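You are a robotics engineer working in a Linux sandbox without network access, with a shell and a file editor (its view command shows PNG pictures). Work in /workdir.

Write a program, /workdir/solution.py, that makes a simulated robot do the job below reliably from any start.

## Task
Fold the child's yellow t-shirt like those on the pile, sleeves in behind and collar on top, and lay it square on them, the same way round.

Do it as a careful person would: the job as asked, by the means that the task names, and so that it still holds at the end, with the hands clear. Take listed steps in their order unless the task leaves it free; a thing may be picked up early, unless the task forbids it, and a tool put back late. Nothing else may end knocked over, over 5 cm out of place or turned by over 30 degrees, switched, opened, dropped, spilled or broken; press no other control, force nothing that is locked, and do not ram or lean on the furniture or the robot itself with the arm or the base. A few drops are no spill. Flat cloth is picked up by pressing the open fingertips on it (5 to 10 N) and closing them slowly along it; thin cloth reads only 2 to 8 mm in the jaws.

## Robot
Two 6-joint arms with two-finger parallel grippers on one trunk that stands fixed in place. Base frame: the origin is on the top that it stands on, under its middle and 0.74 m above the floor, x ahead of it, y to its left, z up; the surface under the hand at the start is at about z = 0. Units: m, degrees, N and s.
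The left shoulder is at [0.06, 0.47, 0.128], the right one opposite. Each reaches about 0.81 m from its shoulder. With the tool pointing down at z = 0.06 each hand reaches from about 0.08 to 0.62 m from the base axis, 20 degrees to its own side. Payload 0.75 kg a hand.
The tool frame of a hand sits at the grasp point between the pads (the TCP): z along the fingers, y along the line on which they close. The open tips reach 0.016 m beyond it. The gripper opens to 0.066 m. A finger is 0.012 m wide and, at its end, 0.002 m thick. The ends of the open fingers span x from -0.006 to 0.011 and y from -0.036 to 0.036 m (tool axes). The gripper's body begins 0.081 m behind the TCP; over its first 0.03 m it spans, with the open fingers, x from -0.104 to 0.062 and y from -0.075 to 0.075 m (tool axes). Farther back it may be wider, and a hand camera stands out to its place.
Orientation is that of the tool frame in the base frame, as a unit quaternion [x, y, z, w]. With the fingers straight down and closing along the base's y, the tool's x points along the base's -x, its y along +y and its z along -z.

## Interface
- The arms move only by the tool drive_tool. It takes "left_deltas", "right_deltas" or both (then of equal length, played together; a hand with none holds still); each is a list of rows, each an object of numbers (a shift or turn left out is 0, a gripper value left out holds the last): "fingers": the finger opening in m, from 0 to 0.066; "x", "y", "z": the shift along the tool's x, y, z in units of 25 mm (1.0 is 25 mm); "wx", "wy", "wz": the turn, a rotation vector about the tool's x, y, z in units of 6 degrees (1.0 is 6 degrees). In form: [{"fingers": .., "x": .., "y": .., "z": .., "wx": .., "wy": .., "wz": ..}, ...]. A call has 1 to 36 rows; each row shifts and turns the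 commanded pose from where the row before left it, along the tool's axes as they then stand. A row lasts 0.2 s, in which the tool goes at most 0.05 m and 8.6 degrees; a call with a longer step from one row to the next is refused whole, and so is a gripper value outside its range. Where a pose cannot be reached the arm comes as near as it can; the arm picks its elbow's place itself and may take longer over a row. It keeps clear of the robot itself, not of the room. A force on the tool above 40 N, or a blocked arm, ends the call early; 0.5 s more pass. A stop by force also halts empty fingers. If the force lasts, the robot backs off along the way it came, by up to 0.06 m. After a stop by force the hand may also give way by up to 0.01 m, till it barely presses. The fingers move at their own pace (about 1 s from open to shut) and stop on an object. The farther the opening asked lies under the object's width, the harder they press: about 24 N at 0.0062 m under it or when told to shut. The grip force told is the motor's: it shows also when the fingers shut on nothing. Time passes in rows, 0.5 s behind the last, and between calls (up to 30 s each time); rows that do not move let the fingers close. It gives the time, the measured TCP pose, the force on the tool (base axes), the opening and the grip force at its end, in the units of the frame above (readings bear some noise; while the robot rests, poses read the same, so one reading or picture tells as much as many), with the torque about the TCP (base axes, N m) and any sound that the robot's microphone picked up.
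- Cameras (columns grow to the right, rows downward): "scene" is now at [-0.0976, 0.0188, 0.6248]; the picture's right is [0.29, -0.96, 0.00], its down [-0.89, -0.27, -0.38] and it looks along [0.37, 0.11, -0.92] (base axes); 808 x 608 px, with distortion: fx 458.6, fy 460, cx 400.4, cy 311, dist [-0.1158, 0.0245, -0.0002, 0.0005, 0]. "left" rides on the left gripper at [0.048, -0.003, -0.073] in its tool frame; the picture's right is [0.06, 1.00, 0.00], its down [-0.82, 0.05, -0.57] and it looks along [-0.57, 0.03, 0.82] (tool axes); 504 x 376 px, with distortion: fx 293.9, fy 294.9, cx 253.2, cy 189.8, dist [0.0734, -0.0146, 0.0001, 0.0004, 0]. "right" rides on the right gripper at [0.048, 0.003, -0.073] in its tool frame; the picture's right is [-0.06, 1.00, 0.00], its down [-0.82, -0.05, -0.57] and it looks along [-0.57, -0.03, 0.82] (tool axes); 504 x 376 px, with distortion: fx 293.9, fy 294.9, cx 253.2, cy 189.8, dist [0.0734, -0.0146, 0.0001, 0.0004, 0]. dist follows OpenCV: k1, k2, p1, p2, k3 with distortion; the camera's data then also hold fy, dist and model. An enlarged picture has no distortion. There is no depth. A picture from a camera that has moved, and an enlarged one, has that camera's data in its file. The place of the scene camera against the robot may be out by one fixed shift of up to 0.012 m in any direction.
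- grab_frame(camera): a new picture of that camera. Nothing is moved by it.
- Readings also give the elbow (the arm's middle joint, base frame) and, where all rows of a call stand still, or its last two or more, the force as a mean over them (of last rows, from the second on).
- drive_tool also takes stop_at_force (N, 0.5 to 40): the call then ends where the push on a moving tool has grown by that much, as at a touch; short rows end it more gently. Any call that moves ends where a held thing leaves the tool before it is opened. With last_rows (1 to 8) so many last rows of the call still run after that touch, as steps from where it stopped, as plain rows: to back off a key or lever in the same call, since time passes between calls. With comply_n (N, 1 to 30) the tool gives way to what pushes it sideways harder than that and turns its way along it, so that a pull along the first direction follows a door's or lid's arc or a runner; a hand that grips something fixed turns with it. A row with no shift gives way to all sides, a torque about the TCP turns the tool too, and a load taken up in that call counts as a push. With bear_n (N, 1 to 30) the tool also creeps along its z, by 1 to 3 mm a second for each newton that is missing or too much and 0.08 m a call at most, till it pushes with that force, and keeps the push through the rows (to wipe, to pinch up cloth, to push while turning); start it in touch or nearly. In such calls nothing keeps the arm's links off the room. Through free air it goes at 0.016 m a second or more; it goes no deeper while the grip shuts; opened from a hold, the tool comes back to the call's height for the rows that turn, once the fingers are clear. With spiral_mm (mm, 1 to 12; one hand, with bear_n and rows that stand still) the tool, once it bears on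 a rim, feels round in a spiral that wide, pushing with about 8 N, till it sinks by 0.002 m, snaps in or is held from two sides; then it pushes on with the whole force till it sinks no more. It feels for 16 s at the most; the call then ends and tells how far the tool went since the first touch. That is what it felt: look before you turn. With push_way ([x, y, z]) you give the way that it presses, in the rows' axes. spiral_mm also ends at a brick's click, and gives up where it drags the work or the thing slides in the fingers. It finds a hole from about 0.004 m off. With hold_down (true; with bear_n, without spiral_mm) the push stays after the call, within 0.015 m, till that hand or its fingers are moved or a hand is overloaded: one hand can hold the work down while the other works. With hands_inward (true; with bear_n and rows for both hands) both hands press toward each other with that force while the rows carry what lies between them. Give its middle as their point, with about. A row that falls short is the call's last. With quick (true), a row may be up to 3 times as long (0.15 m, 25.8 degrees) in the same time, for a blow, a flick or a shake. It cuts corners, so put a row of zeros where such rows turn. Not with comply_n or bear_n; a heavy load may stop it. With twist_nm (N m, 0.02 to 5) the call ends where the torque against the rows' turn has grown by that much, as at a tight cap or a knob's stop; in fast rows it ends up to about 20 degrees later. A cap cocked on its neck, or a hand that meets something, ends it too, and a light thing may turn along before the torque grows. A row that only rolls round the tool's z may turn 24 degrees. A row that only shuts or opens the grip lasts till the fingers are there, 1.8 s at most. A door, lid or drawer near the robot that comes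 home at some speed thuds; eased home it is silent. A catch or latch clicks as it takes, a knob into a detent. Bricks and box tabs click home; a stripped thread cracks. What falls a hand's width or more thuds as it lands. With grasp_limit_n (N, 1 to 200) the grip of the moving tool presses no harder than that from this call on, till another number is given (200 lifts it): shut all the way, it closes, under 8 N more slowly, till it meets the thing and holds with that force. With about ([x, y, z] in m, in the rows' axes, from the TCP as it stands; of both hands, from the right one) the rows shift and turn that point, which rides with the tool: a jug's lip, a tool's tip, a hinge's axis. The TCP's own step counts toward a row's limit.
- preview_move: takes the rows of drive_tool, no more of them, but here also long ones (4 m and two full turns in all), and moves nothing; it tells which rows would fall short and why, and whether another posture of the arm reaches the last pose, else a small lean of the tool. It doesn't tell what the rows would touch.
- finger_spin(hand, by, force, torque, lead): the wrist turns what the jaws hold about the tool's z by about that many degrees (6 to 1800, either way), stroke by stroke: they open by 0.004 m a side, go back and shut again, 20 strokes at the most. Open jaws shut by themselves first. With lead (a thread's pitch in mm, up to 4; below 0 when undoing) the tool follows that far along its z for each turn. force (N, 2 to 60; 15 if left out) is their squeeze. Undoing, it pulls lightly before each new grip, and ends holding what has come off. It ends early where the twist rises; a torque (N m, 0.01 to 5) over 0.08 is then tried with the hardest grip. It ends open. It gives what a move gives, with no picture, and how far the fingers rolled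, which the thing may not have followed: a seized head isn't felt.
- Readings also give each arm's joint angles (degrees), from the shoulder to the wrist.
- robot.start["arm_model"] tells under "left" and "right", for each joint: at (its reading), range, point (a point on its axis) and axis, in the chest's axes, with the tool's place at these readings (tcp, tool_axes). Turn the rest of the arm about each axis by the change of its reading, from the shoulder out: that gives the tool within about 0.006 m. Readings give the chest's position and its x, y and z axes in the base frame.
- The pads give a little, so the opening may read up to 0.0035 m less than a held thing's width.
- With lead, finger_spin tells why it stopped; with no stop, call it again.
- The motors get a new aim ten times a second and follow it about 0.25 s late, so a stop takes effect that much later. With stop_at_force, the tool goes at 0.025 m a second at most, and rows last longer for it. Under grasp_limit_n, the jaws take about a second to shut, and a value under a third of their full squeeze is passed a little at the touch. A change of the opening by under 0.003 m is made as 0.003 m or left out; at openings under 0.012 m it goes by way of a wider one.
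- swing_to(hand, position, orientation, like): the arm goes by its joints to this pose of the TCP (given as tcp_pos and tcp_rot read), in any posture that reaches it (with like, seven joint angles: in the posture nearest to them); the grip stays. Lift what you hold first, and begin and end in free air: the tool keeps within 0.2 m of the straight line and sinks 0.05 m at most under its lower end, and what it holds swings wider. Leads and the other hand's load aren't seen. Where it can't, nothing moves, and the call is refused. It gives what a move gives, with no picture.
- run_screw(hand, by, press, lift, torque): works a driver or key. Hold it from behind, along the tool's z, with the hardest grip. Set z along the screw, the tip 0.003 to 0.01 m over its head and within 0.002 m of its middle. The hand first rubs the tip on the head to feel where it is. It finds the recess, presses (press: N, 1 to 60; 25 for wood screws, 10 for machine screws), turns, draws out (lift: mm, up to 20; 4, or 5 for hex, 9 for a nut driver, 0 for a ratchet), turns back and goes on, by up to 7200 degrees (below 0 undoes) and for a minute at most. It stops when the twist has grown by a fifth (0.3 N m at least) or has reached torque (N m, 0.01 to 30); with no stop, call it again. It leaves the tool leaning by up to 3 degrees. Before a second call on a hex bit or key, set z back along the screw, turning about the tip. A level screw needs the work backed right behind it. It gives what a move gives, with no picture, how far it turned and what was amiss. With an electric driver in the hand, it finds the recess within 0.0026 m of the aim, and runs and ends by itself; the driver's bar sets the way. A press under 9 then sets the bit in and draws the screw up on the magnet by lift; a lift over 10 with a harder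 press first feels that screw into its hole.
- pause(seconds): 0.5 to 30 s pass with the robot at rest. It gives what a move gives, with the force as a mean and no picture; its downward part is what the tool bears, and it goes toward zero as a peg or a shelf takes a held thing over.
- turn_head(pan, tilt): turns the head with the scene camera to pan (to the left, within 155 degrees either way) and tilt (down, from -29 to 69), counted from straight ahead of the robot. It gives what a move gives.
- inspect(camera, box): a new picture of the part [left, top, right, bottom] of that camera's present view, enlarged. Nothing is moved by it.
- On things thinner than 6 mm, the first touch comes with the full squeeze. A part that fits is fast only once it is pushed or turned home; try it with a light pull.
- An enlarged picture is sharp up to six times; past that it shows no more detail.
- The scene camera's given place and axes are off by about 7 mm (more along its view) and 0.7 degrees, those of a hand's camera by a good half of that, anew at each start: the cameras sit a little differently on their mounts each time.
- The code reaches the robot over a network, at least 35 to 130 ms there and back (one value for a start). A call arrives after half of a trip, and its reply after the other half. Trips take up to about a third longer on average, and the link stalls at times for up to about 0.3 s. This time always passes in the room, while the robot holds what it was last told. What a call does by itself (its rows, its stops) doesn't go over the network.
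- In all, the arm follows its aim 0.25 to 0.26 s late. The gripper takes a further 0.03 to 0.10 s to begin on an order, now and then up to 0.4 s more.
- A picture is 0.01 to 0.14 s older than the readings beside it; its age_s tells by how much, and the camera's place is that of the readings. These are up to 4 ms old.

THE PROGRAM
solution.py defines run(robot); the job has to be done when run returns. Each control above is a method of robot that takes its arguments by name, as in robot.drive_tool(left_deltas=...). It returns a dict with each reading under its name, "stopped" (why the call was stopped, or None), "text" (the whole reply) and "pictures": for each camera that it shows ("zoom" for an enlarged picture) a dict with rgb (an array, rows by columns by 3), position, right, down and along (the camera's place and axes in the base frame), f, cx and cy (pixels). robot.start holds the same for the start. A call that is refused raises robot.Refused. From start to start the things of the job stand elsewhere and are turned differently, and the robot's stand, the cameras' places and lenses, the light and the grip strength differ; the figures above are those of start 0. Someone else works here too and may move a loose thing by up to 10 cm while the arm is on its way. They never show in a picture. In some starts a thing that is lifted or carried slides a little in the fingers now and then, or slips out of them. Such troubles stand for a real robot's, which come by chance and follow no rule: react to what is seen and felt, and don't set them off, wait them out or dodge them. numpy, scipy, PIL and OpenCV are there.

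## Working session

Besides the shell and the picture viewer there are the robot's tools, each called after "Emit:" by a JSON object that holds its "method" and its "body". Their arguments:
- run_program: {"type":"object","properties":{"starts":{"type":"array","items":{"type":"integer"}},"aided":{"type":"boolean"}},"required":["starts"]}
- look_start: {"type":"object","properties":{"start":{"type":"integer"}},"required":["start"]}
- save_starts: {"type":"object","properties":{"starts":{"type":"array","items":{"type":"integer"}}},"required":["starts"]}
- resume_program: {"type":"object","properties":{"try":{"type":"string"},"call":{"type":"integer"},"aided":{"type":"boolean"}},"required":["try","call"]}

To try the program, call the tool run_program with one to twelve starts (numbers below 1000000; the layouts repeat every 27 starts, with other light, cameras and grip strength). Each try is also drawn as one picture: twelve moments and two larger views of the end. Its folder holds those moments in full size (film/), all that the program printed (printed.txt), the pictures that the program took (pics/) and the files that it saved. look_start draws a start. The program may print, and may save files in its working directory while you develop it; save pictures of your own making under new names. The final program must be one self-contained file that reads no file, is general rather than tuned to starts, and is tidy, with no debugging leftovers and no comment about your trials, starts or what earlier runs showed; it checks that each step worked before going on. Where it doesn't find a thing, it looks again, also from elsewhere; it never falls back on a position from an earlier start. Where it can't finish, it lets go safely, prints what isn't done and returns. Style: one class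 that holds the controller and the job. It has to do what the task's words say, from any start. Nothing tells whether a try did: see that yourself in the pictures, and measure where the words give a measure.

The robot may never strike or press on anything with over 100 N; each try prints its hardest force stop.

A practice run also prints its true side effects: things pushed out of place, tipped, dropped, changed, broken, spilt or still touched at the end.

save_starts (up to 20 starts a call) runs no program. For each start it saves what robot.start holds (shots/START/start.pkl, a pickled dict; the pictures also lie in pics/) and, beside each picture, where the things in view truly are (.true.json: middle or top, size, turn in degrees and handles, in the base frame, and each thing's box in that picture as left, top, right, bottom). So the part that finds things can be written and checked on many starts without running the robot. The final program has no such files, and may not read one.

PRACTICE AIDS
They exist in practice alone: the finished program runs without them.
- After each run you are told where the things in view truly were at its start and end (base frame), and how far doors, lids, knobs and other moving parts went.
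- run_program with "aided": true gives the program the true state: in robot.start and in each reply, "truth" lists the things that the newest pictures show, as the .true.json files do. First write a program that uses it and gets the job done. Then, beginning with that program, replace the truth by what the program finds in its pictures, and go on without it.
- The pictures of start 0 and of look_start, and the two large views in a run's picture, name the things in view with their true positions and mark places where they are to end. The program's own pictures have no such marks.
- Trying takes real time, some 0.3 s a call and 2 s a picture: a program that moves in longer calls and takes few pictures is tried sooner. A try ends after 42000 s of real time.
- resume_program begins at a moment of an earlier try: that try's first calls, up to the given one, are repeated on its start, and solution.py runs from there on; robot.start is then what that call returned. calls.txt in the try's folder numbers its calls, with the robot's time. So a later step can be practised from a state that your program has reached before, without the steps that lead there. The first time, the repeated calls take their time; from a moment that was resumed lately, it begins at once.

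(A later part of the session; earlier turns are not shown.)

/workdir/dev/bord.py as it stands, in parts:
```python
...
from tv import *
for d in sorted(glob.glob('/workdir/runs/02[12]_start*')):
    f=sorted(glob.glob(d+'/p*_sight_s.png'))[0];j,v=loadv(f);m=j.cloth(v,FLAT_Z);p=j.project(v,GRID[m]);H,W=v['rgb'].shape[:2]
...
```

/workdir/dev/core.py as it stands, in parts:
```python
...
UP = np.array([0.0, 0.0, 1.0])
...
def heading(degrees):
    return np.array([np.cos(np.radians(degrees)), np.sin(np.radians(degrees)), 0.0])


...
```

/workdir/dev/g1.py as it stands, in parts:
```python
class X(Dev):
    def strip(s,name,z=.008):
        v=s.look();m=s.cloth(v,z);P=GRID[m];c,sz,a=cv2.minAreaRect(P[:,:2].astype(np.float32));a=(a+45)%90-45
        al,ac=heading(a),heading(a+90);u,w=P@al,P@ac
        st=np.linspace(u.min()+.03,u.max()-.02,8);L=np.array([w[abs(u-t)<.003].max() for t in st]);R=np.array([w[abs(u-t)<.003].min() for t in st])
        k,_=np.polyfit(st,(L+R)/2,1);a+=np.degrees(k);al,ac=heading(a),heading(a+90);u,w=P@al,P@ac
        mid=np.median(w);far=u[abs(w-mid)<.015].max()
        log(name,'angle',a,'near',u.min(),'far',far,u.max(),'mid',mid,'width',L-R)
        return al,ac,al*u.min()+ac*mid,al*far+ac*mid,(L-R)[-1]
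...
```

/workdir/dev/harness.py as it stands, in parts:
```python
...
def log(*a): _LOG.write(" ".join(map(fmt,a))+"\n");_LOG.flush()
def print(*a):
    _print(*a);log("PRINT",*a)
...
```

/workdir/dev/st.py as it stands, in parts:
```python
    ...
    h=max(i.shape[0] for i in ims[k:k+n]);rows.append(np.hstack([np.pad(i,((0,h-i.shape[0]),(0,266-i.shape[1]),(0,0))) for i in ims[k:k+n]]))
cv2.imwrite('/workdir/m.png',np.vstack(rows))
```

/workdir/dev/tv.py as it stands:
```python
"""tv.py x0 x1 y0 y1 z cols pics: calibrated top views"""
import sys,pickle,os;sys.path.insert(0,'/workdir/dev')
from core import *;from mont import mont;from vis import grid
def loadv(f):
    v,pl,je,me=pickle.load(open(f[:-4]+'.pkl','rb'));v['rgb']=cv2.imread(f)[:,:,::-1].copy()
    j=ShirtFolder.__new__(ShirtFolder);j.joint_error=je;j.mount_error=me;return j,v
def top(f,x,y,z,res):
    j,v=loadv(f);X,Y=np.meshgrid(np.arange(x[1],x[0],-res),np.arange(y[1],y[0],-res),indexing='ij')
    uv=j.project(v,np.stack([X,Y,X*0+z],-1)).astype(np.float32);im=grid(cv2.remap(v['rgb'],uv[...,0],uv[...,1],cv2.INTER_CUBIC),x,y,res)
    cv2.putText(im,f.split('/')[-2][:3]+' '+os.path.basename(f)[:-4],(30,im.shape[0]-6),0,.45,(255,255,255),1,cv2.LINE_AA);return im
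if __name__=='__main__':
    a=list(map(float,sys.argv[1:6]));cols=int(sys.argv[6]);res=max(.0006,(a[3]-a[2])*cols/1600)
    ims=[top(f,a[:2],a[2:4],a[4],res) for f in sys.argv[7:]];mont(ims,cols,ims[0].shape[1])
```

```bash
cd /workdir/dev; python3 q.py 021; python3 rep.py 021 over 0; for d in ../runs/021_start* ../runs/022_start*; do echo ${d:10} $(grep -h "^FOLDED" $d/log.txt | head -1 | sed 's/collar=.*ang=[-0-9.]*//; s/FOLDED//; s/length=0.//; s/width=0.//; s/jut=0.//'); done
```

```text
021 81 rect 179x153 ang 8 fill 0.87 w [147, 146, 143] edges u 5,14 v 0,-5 neck -4 top 78 op 6.2>3.9 | OPEN:0.056,TILT:22,LAND:-0.004  
021 82 rect 187x158 ang -2 fill 0.83 w [150, 155, 102] edges u -6,1 v 0,-2 neck -8 top 77 op 7.0>6.1 | OPEN:0.056,TILT:22,LAND:-0.022  
021 83 rect 181x165 ang -4 fill 0.86 w [151, 163, 143] edges u -3,1 v 3,10 neck -17 top 79 op 5.8>5.4 | OPEN:0.06,TILT:30,LAND:-0.004  
021 84 rect 180x164 ang -1 fill 0.89 w [157, 161, 155] edges u 6,7 v 2,6 neck -12 top 75 op 7.3>6.2 | OPEN:0.06,TILT:30,LAND:-0.022  
021 85 rect 176x153 ang 6 fill 0.84 w [126, 147, 137] edges u 3,7 v 4,-7 neck -10 top 79 op 6.4>6.0 | OPEN:0.066,TILT:30,LAND:-0.004  
021 86 rect 181x151 ang -3 fill 0.88 w [140, 148, 137] edges u 8,10 v -2,-8 neck 17 top 91 op 6.2>5.9 | OPEN:0.066,TILT:30,LAND:-0.022  
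021 87 rect 180x153 ang 9 fill 0.89 w [148, 152, 117] edges u 1,10 v 0,2 neck -15 top 80 op 5.8>3.6 | OPEN:0.066,TILT:42,LAND:-0.004  
021 88 rect 181x159 ang -3 fill 0.88 w [146, 150, 156] edges u 12,11 v -8,-5 neck 14 top 76 op 7.0>5.2 | OPEN:0.066,TILT:42,LAND:-0.022  
021 89 rect 187x158 ang 17 fill 0.83 w [128, 151, 104] edges u -23,-1 v -1,1 neck -18 top 91 op 7.3>4.9 | OPEN:0.056,TILT:32,LAND:-0.004  
021 90 rect 183x151 ang 4 fill 0.87 w [137, 148, 129] edges u -2,6 v 12,2 neck -11 top 79 op 6.2>5.0 | OPEN:0.056,TILT:32,LAND:-0.022  
021 91 rect 179x148 ang -1 fill 0.88 w [132, 145, 141] edges u -5,-4 v 6,-8 neck 4 top 88 op 6.4>6.1 | OPEN:0.062,TILT:22,LAND:-0.004  
021 92 rect 184x157 ang 0 fill 0.88 w [142, 154, 151] edges u 4,10 v 0,-5 neck 4 top 77 op 6.1>5.8 | OPEN:0.062,TILT:22,LAND:-0.022  
1_start81 3509 1512 0125 L [74 74 74 74 77 78 78] R [-73 -74 -74 -75 -77 -77 -78]
1_start82 3492 1623 0140 L [76 76 77 82 84 85 87] R [-75 -77 -79 -80 -82 -86 -89]
1_start83 3509 1630 0169 L [78 78 79 82 83 83 84] R [-78 -79 -79 -81 -83 -84 -86]
1_start84 3499 1633 0153 L [78 79 79 82 83 84 86] R [-77 -79 -79 -81 -82 -84 -86]
1_start85 3483 1532 0150 L [74 74 74 77 79 80 79] R [-74 -75 -74 -75 -78 -80 -81]
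1_start86 3483 1520 0152 L [73 74 74 76 77 78 79] R [-71 -74 -75 -76 -77 -78 -79]
1_start87 3479 1589 0159 L [80 80 78 79 79 80 79] R [-81 -79 -78 -80 -80 -80 -78]
1_start88 3488 1548 0130 L [77 77 76 78 78 77 79] R [-77 -77 -77 -77 -78 -78 -77]
1_start89 3496 1563 0142 L [74 76 75 77 80 82 82] R [-72 -75 -76 -78 -80 -81 -83]
1_start90 3498 1625 0144 L [81 80 79 82 82 83 82] R [-78 -80 -80 -82 -82 -82 -84]
1_start91 3489 1556 0129 L [74 76 75 77 78 82 83] R [-71 -74 -76 -78 -80 -80 -83]
1_start92 3519 1575 0132 L [80 80 77 79 78 80 80] R [-78 -78 -78 -79 -79 -80 -79]
2_start108 3498 1541 0157 L [73 74 73 78 80 80 81] R [-73 -73 -75 -75 -80 -81 -81]
2_start109 3502 1498 0149 L [73 73 73 74 76 78 78] R [-72 -73 -73 -75 -76 -77 -79]
2_start110 3491 1497 0153 L [73 72 73 74 77 77 77] R [-72 -73 -73 -74 -76 -77 -79]
2_start111 3494 1486 0143 L [75 75 73 74 74 75 74] R [-76 -74 -74 -74 -74 -75 -76]
2_start112 3489 1524 0162 L [77 76 75 76 77 77 76] R [-76 -77 -76 -74 -76 -77 -78]
2_start113 3487 1485 0124 L [69 72 71 74 75 78 81] R [-71 -70 -72 -73 -76 -79 -79]
2_start116 3484 1537 0149 L [73 74 74 76 77 80 82] R [-72 -74 -74 -77 -79 -80 -81]
2_start117 3491 1558 0152 L [73 75 75 77 81 82 83] R [-73 -74 -76 -77 -79 -81 -81]
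2_start121 3485 1435 0144 L [68 69 69 71 74 75 74] R [-69 -69 -69 -72 -73 -74 -75]
2_start136 3489 1563 0159 L [75 76 75 79 80 80 81] R [-74 -76 -77 -76 -79 -81 -82]
2_start143 3475 1478 0133 L [73 72 72 74 75 76 77] R [-73 -73 -72 -73 -75 -77 -78]
2_start144 3499 1530 0126 L [77 76 75 76 77 77 78] R [-76 -76 -75 -77 -77 -77 -77]
```

View /workdir/m_over.png

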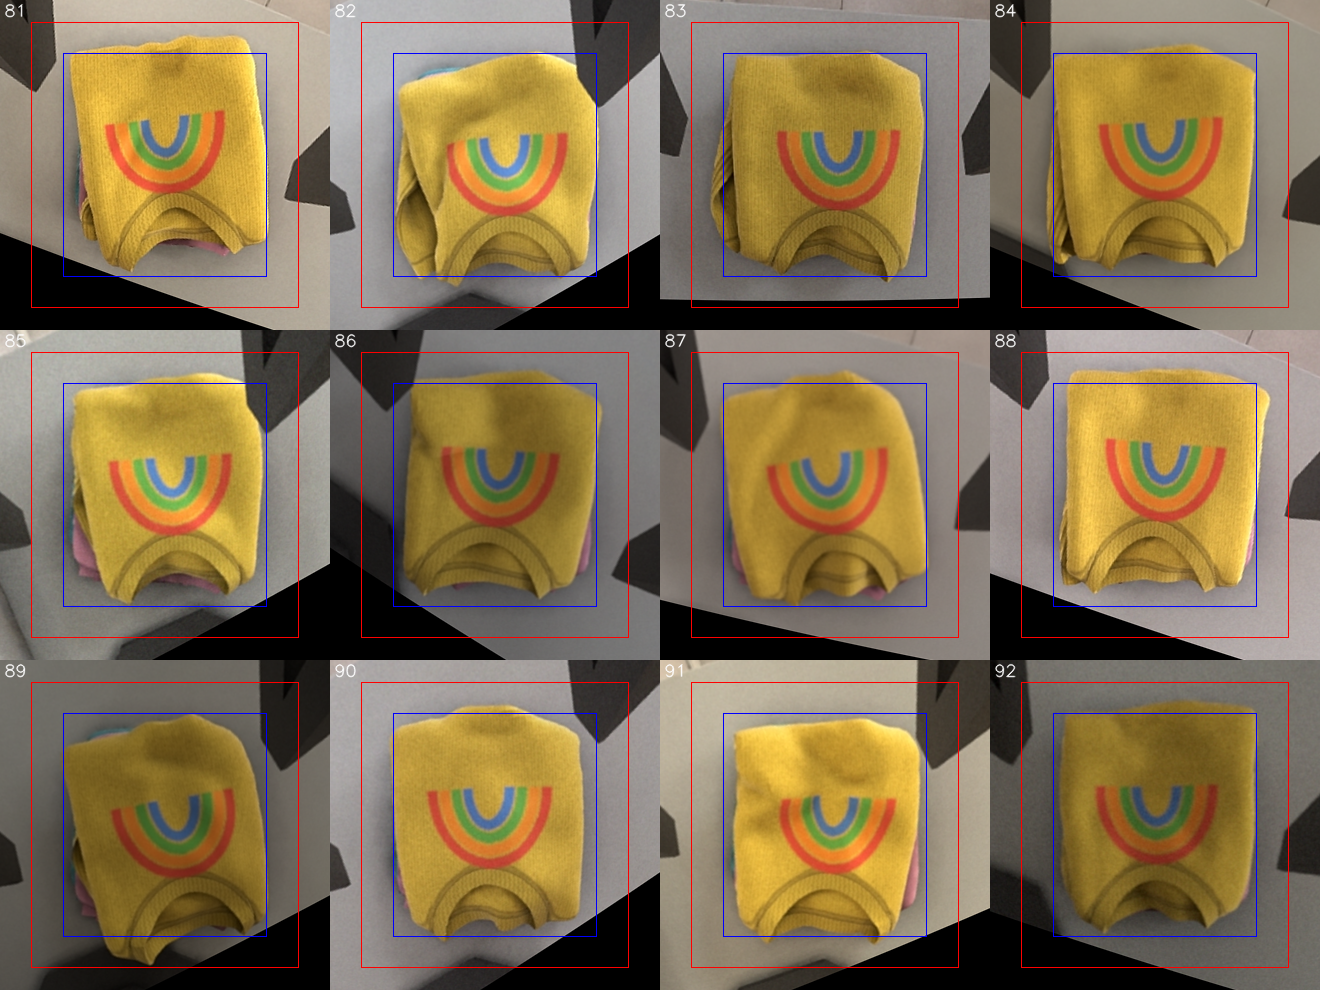

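```bash
cd /workdir/dev; cat > hg2.py <<'E'
import glob,sys
from tv import *
ims=[]
for r in sys.argv[1:]:
    d='/workdir/runs/'+r.replace('_','_start')
    fs=sorted(glob.glob(d+'/p*_bring_over_pile_s.png'))[-1:]+sorted(glob.glob(d+'/p*_lay_packet_z.png'))[:1]
    for f in fs:
        im=cv2.imread(f)
        if f.endswith('_s.png'): im=im[130:400,30:390]
        im=cv2.resize(im,(400,300),interpolation=cv2.INTER_AREA if im.shape[1]>400 else cv2.INTER_CUBIC);cv2.putText(im,r,(4,16),0,.55,(255,255,255),2);ims.append(im)
while len(ims)%4: ims.append(ims[0]*0)
cv2.imwrite('/workdir/m.png',np.vstack([np.hstack(ims[i:i+4]) for i in range(0,len(ims),4)]))
E
python3 hg2.py 022_116 022_136 021_82 021_89 022_112 022_144; grep -h -E "^PILE" ../runs/022_start{116,136,112,144,108}/log.txt | awk 'NR%5==0' | cut -c1-140
```

```text
PILE length=0.1708 width=0.1541 jut=0.0037 collar=[155 395   0] end=[313 330   0] top=0.0370 ang=-22.6 [234 363   0]
PILE length=0.1713 width=0.1560 jut=0.0029 collar=[176 392   0] end=[331 319   0] top=0.0330 ang=-25.0 [254 356   0]
PILE length=0.1710 width=0.1560 jut=0.0044 collar=[204 460   0] end=[358 386   0] top=0.0330 ang=-25.6 [281 423   0]
PILE length=0.1733 width=0.1572 jut=0.0027 collar=[192 401   0] end=[344 318   0] top=0.0330 ang=-28.5 [268 359   0]
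PILE length=0.1717 width=0.1547 jut=0.0038 collar=[221 336   0] end=[380 402   0] top=0.0380 ang=22.7 [300 369   0]
```

View /workdir/m.png

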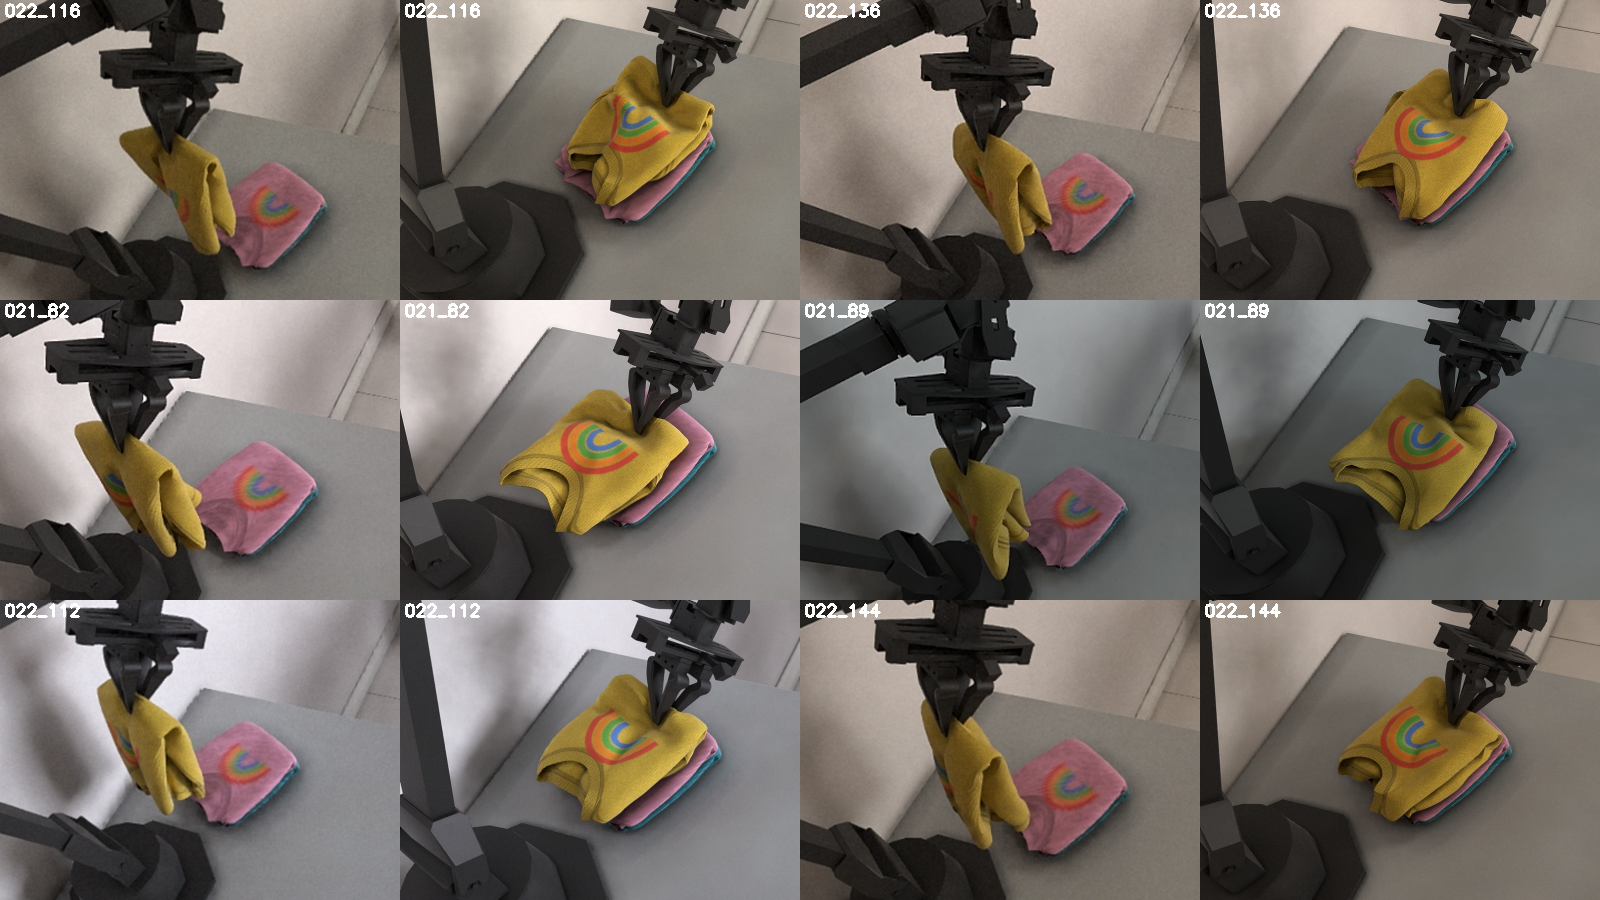

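```bash
cd /workdir/dev; cat > reg.py <<'E'
import sys,glob,re,ast,subprocess
from tv import *
out=subprocess.run(['python3','q.py']+sys.argv[1:],capture_output=True,text=True).stdout.strip().split('\n');R=[]
for l in out:
    run,st=l.split()[:2];L=open(f'/workdir/runs/{run}_start{st}/log.txt').read()
    u0,u1,v0,v1=map(int,re.search(r'edges u (\S+),(\S+) v (\S+),(\S+)',l).groups());ang=int(re.search(r'ang (\S+)',l)[1])
    vec=lambda s:np.array(s.split(),float)
    m=re.findall(r'PILE .* ang=(\S+) \[(.*)\]',L)[-1];A=heading(float(m[0]));B=np.cross(UP,A);c=vec(m[1])
    hs=[vec(x) for x in re.findall(r' lay_packe l \S+ \S+ \[(.*?)\]',L.split(' release l')[-2])];h=hs[-1]
    ln=float(re.findall(r'FOLDED length=(\S+)',L)[-1])*1e3
    T=[ast.literal_eval(x.split(' ',2)[2]) for x in L.split('\n') if x.startswith('TRUTH end') and 'pink' in x][0];e=c-np.array(T['centre'])*1e3
    R.append([(u0+u1)/2,u0,u1,(h-c)@A,(v0+v1)/2,(h-c)@B,(h-hs[0])@A,ang,e@A,e@B,ln]);print(run,st,np.round(R[-1]).astype(int),l.split('|')[1])
R=np.array(R);print('mean',R.mean(0).round(1));print('sd',R.std(0).round(1))
print('mid-hand',(R[:,0]-R[:,3]).mean(),(R[:,0]-R[:,3]).std(),'far-hand',(R[:,2]-R[:,3]).mean(),(R[:,2]-R[:,3]).std(),'v-hand',(R[:,4]-R[:,5]).mean(),(R[:,4]-R[:,5]).std())
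E
python3 reg.py 021 022
```

```text
021 81 [ 10   5  14  68  -2  -5  33   8   9   4 180]  OPEN:0.056,TILT:22,LAND:-0.004  
021 82 [ -2  -6   1  65  -1 -20  49  -2  -4   3 178]  OPEN:0.056,TILT:22,LAND:-0.022  
021 83 [ -1  -3   1  65   6 -19  27  -4  -1   6 182]  OPEN:0.06,TILT:30,LAND:-0.004  
021 84 [  6   6   7  67   4 -13  52  -1   3   6 178]  OPEN:0.06,TILT:30,LAND:-0.022  
021 85 [  5   3   7  69  -2  -8  32   6  -3   7 180]  OPEN:0.066,TILT:30,LAND:-0.004  
021 86 [  9   8  10  60  -5 -14  48  -3   4   1 178]  OPEN:0.066,TILT:30,LAND:-0.022  
021 87 [  6   1  10  79   1   0  41   9  -2   5 182]  OPEN:0.066,TILT:42,LAND:-0.004  
021 88 [ 12  12  11  67  -6 -13  52  -3   8  -1 176]  OPEN:0.066,TILT:42,LAND:-0.022  
021 89 [-12 -23  -1  64   0  -6  26  17  -5   5 180]  OPEN:0.056,TILT:32,LAND:-0.004  
021 90 [  2  -2   6  75   7  -7  54   4   0  10 181]  OPEN:0.056,TILT:32,LAND:-0.022  
021 91 [ -4  -5  -4  52  -1 -12  16  -1   0   4 181]  OPEN:0.062,TILT:22,LAND:-0.004  
021 92 [  7   4  10  63  -2 -17  49   0   2   8 178]  OPEN:0.062,TILT:22,LAND:-0.022  
022 108 [  9   9   9  66  -7 -15  47   0   6   1 179]  RELAY:0  
022 109 [  6   5   6  50 -10 -20   0   0   0   3 179]  RELAY:1  
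022 110 [  2   1   4  64  -5  -8  44   3   0   2 179]  RELAY:0  
022 111 [  4  -3  11  64   0   2  46   9   3   3 179]  RELAY:1  
022 112 [  4   5   2  58   0 -11  18   0   2   9 175]  RELAY:0  
022 113 [  2   1   3  58   0  -3  39   3   3   3 181]  RELAY:1  
022 116 [ 10   6  13  66   5  -4   0  -1  -5   3 187]  RELAY:0  
022 117 [  4   3   6  60   0  -8  22   3   1   9 179]  RELAY:1  
022 121 [  5   0  10  67  -4  -9  19   8  -3   7 180]  RELAY:1  
022 136 [  1  -2   4  54   0  -6   0   8  -2   1 182]  RELAY:0  
022 143 [  3  -1   7  54  -3 -12   0  -8  -4   2 175]  RELAY:1  
022 144 [  2   3   2  63   5   2  23   5   1   7 181]  RELAY:0
mean [  3.7   1.1   6.2  63.3  -0.8  -9.3  30.7   2.5   0.5   4.5 179.6]
sd [ 5.   6.7  4.5  6.6  4.2  6.2 18.   5.4  3.8  2.9  2.5]
mid-hand -59.67843001071399 7.36121646785776 far-hand -57.136763344047324 6.282886833342937 v-hand 8.534590410450866 5.9606046941901285
```

```bash
cd /workdir/dev; cat >> reg.py <<'E'
print('grip: lateral vs vision, vs truth corners, truth neck | shirt minus hand (true frame), ang');G=[]
for l,r in zip(out,R):
    run,st=l.split()[:2];L=open(f'/workdir/runs/{run}_start{st}/log.txt').read()
    m=re.findall(r'FOLDED .* collar=\[(.*?)\] end=\[(.*?)\] ang=(\S+)',L)[-1];B=heading(float(m[2])+90);e=vec(m[1])
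    h=vec(re.findall(r' shut l \S+ \S+ \[(.*?)\]',L)[-1])
    T=[ast.literal_eval(x.split(' ',2)[2]) for x in L.split('\n') if x.startswith('TRUTH f')][-1]
    G.append([(h-e)@B,(h-np.mean(T['corners'],0)*1e3)@B,(h-np.array(T['centre'])*1e3)@B,(h-np.array(T['neck'])*1e3)@B,r[4]-r[5]-r[9],r[7],r[5]])
G=np.array(G);print(G.mean(0).round(1),G.std(0).round(1));print(np.corrcoef(G.T).round(2))
X=np.c_[np.ones(len(G)),G[:,6]];k=np.linalg.lstsq(X,G[:,5],rcond=None)[0];print(k,(G[:,5]-X@k).std())
E
python3 reg.py 021 022 | tail -10; grep -E " (take_pack|touch_dow|press|shut|settle) l" ../runs/022_start108/log.txt | tail -9 | cut -c1-110
```

```text
grip: lateral vs vision, vs truth corners, truth neck | shirt minus hand (true frame), ang
[-1.2  0.9  0.4 -2.1  4.   2.5 -9.3] [1.1 3.1 2.4 6.7 5.9 5.4 6.2]
[[ 1.    0.56  0.68  0.53 -0.14 -0.19 -0.02]
 [ 0.56  1.    0.75  0.09  0.05 -0.11 -0.24]
 [ 0.68  0.75  1.    0.43  0.03 -0.12 -0.19]
 [ 0.53  0.09  0.43  1.   -0.16 -0.22 -0.06]
 [-0.14  0.05  0.03 -0.16  1.   -0.68 -0.83]
 [-0.19 -0.11 -0.12 -0.22 -0.68  1.    0.64]
 [-0.02 -0.24 -0.19 -0.06 -0.83  0.64  1.  ]]
[7.76396578 0.56316624] 4.141964324907082
#100 shut l t140 r462 [406  81   6] e [ 3 -6 10] F [4.9, -2.9, 13.5] op 3.8 
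#111 touch_dow l t158 r592 [267  17 102] e [-3  0 -1] F [-7.9, 10.7, -1.9] op 63.1 
#112 touch_dow l t160 r592 [268  15  54] e [-1 -2  1] F [0.4, -1.3, 3.6] op 63.1 
#113 settle l t161 r593 [267  17  49] e [-3  0 -4] F [4.2, -6.4, 0.8] op 63.1 
#114 settle l t161 r593 [268  17  53] e [-1  0  0] F [-6.9, 7.1, -1.8] op 63.1 
#116 touch_dow l t163 r598 [270  16  16] e [ 0 -1  7] F [1.5, -2.9, 7.7] op 62.5 
#117 take_pack l t165 r618 [268  15   7] e [ 4 -2 11] F [4.1, -4.3, 11.8] op 5.7 
#118 shut l t166 r634 [268  15   7] e [ 4 -2 11] F [5.1, -4.0, 12.1] op 5.7 
#119 take_pack l t168 r691 [172   8 217] e [-2 -1 -3] F [4.6, -13.8, 5.7] op 5.5 
```

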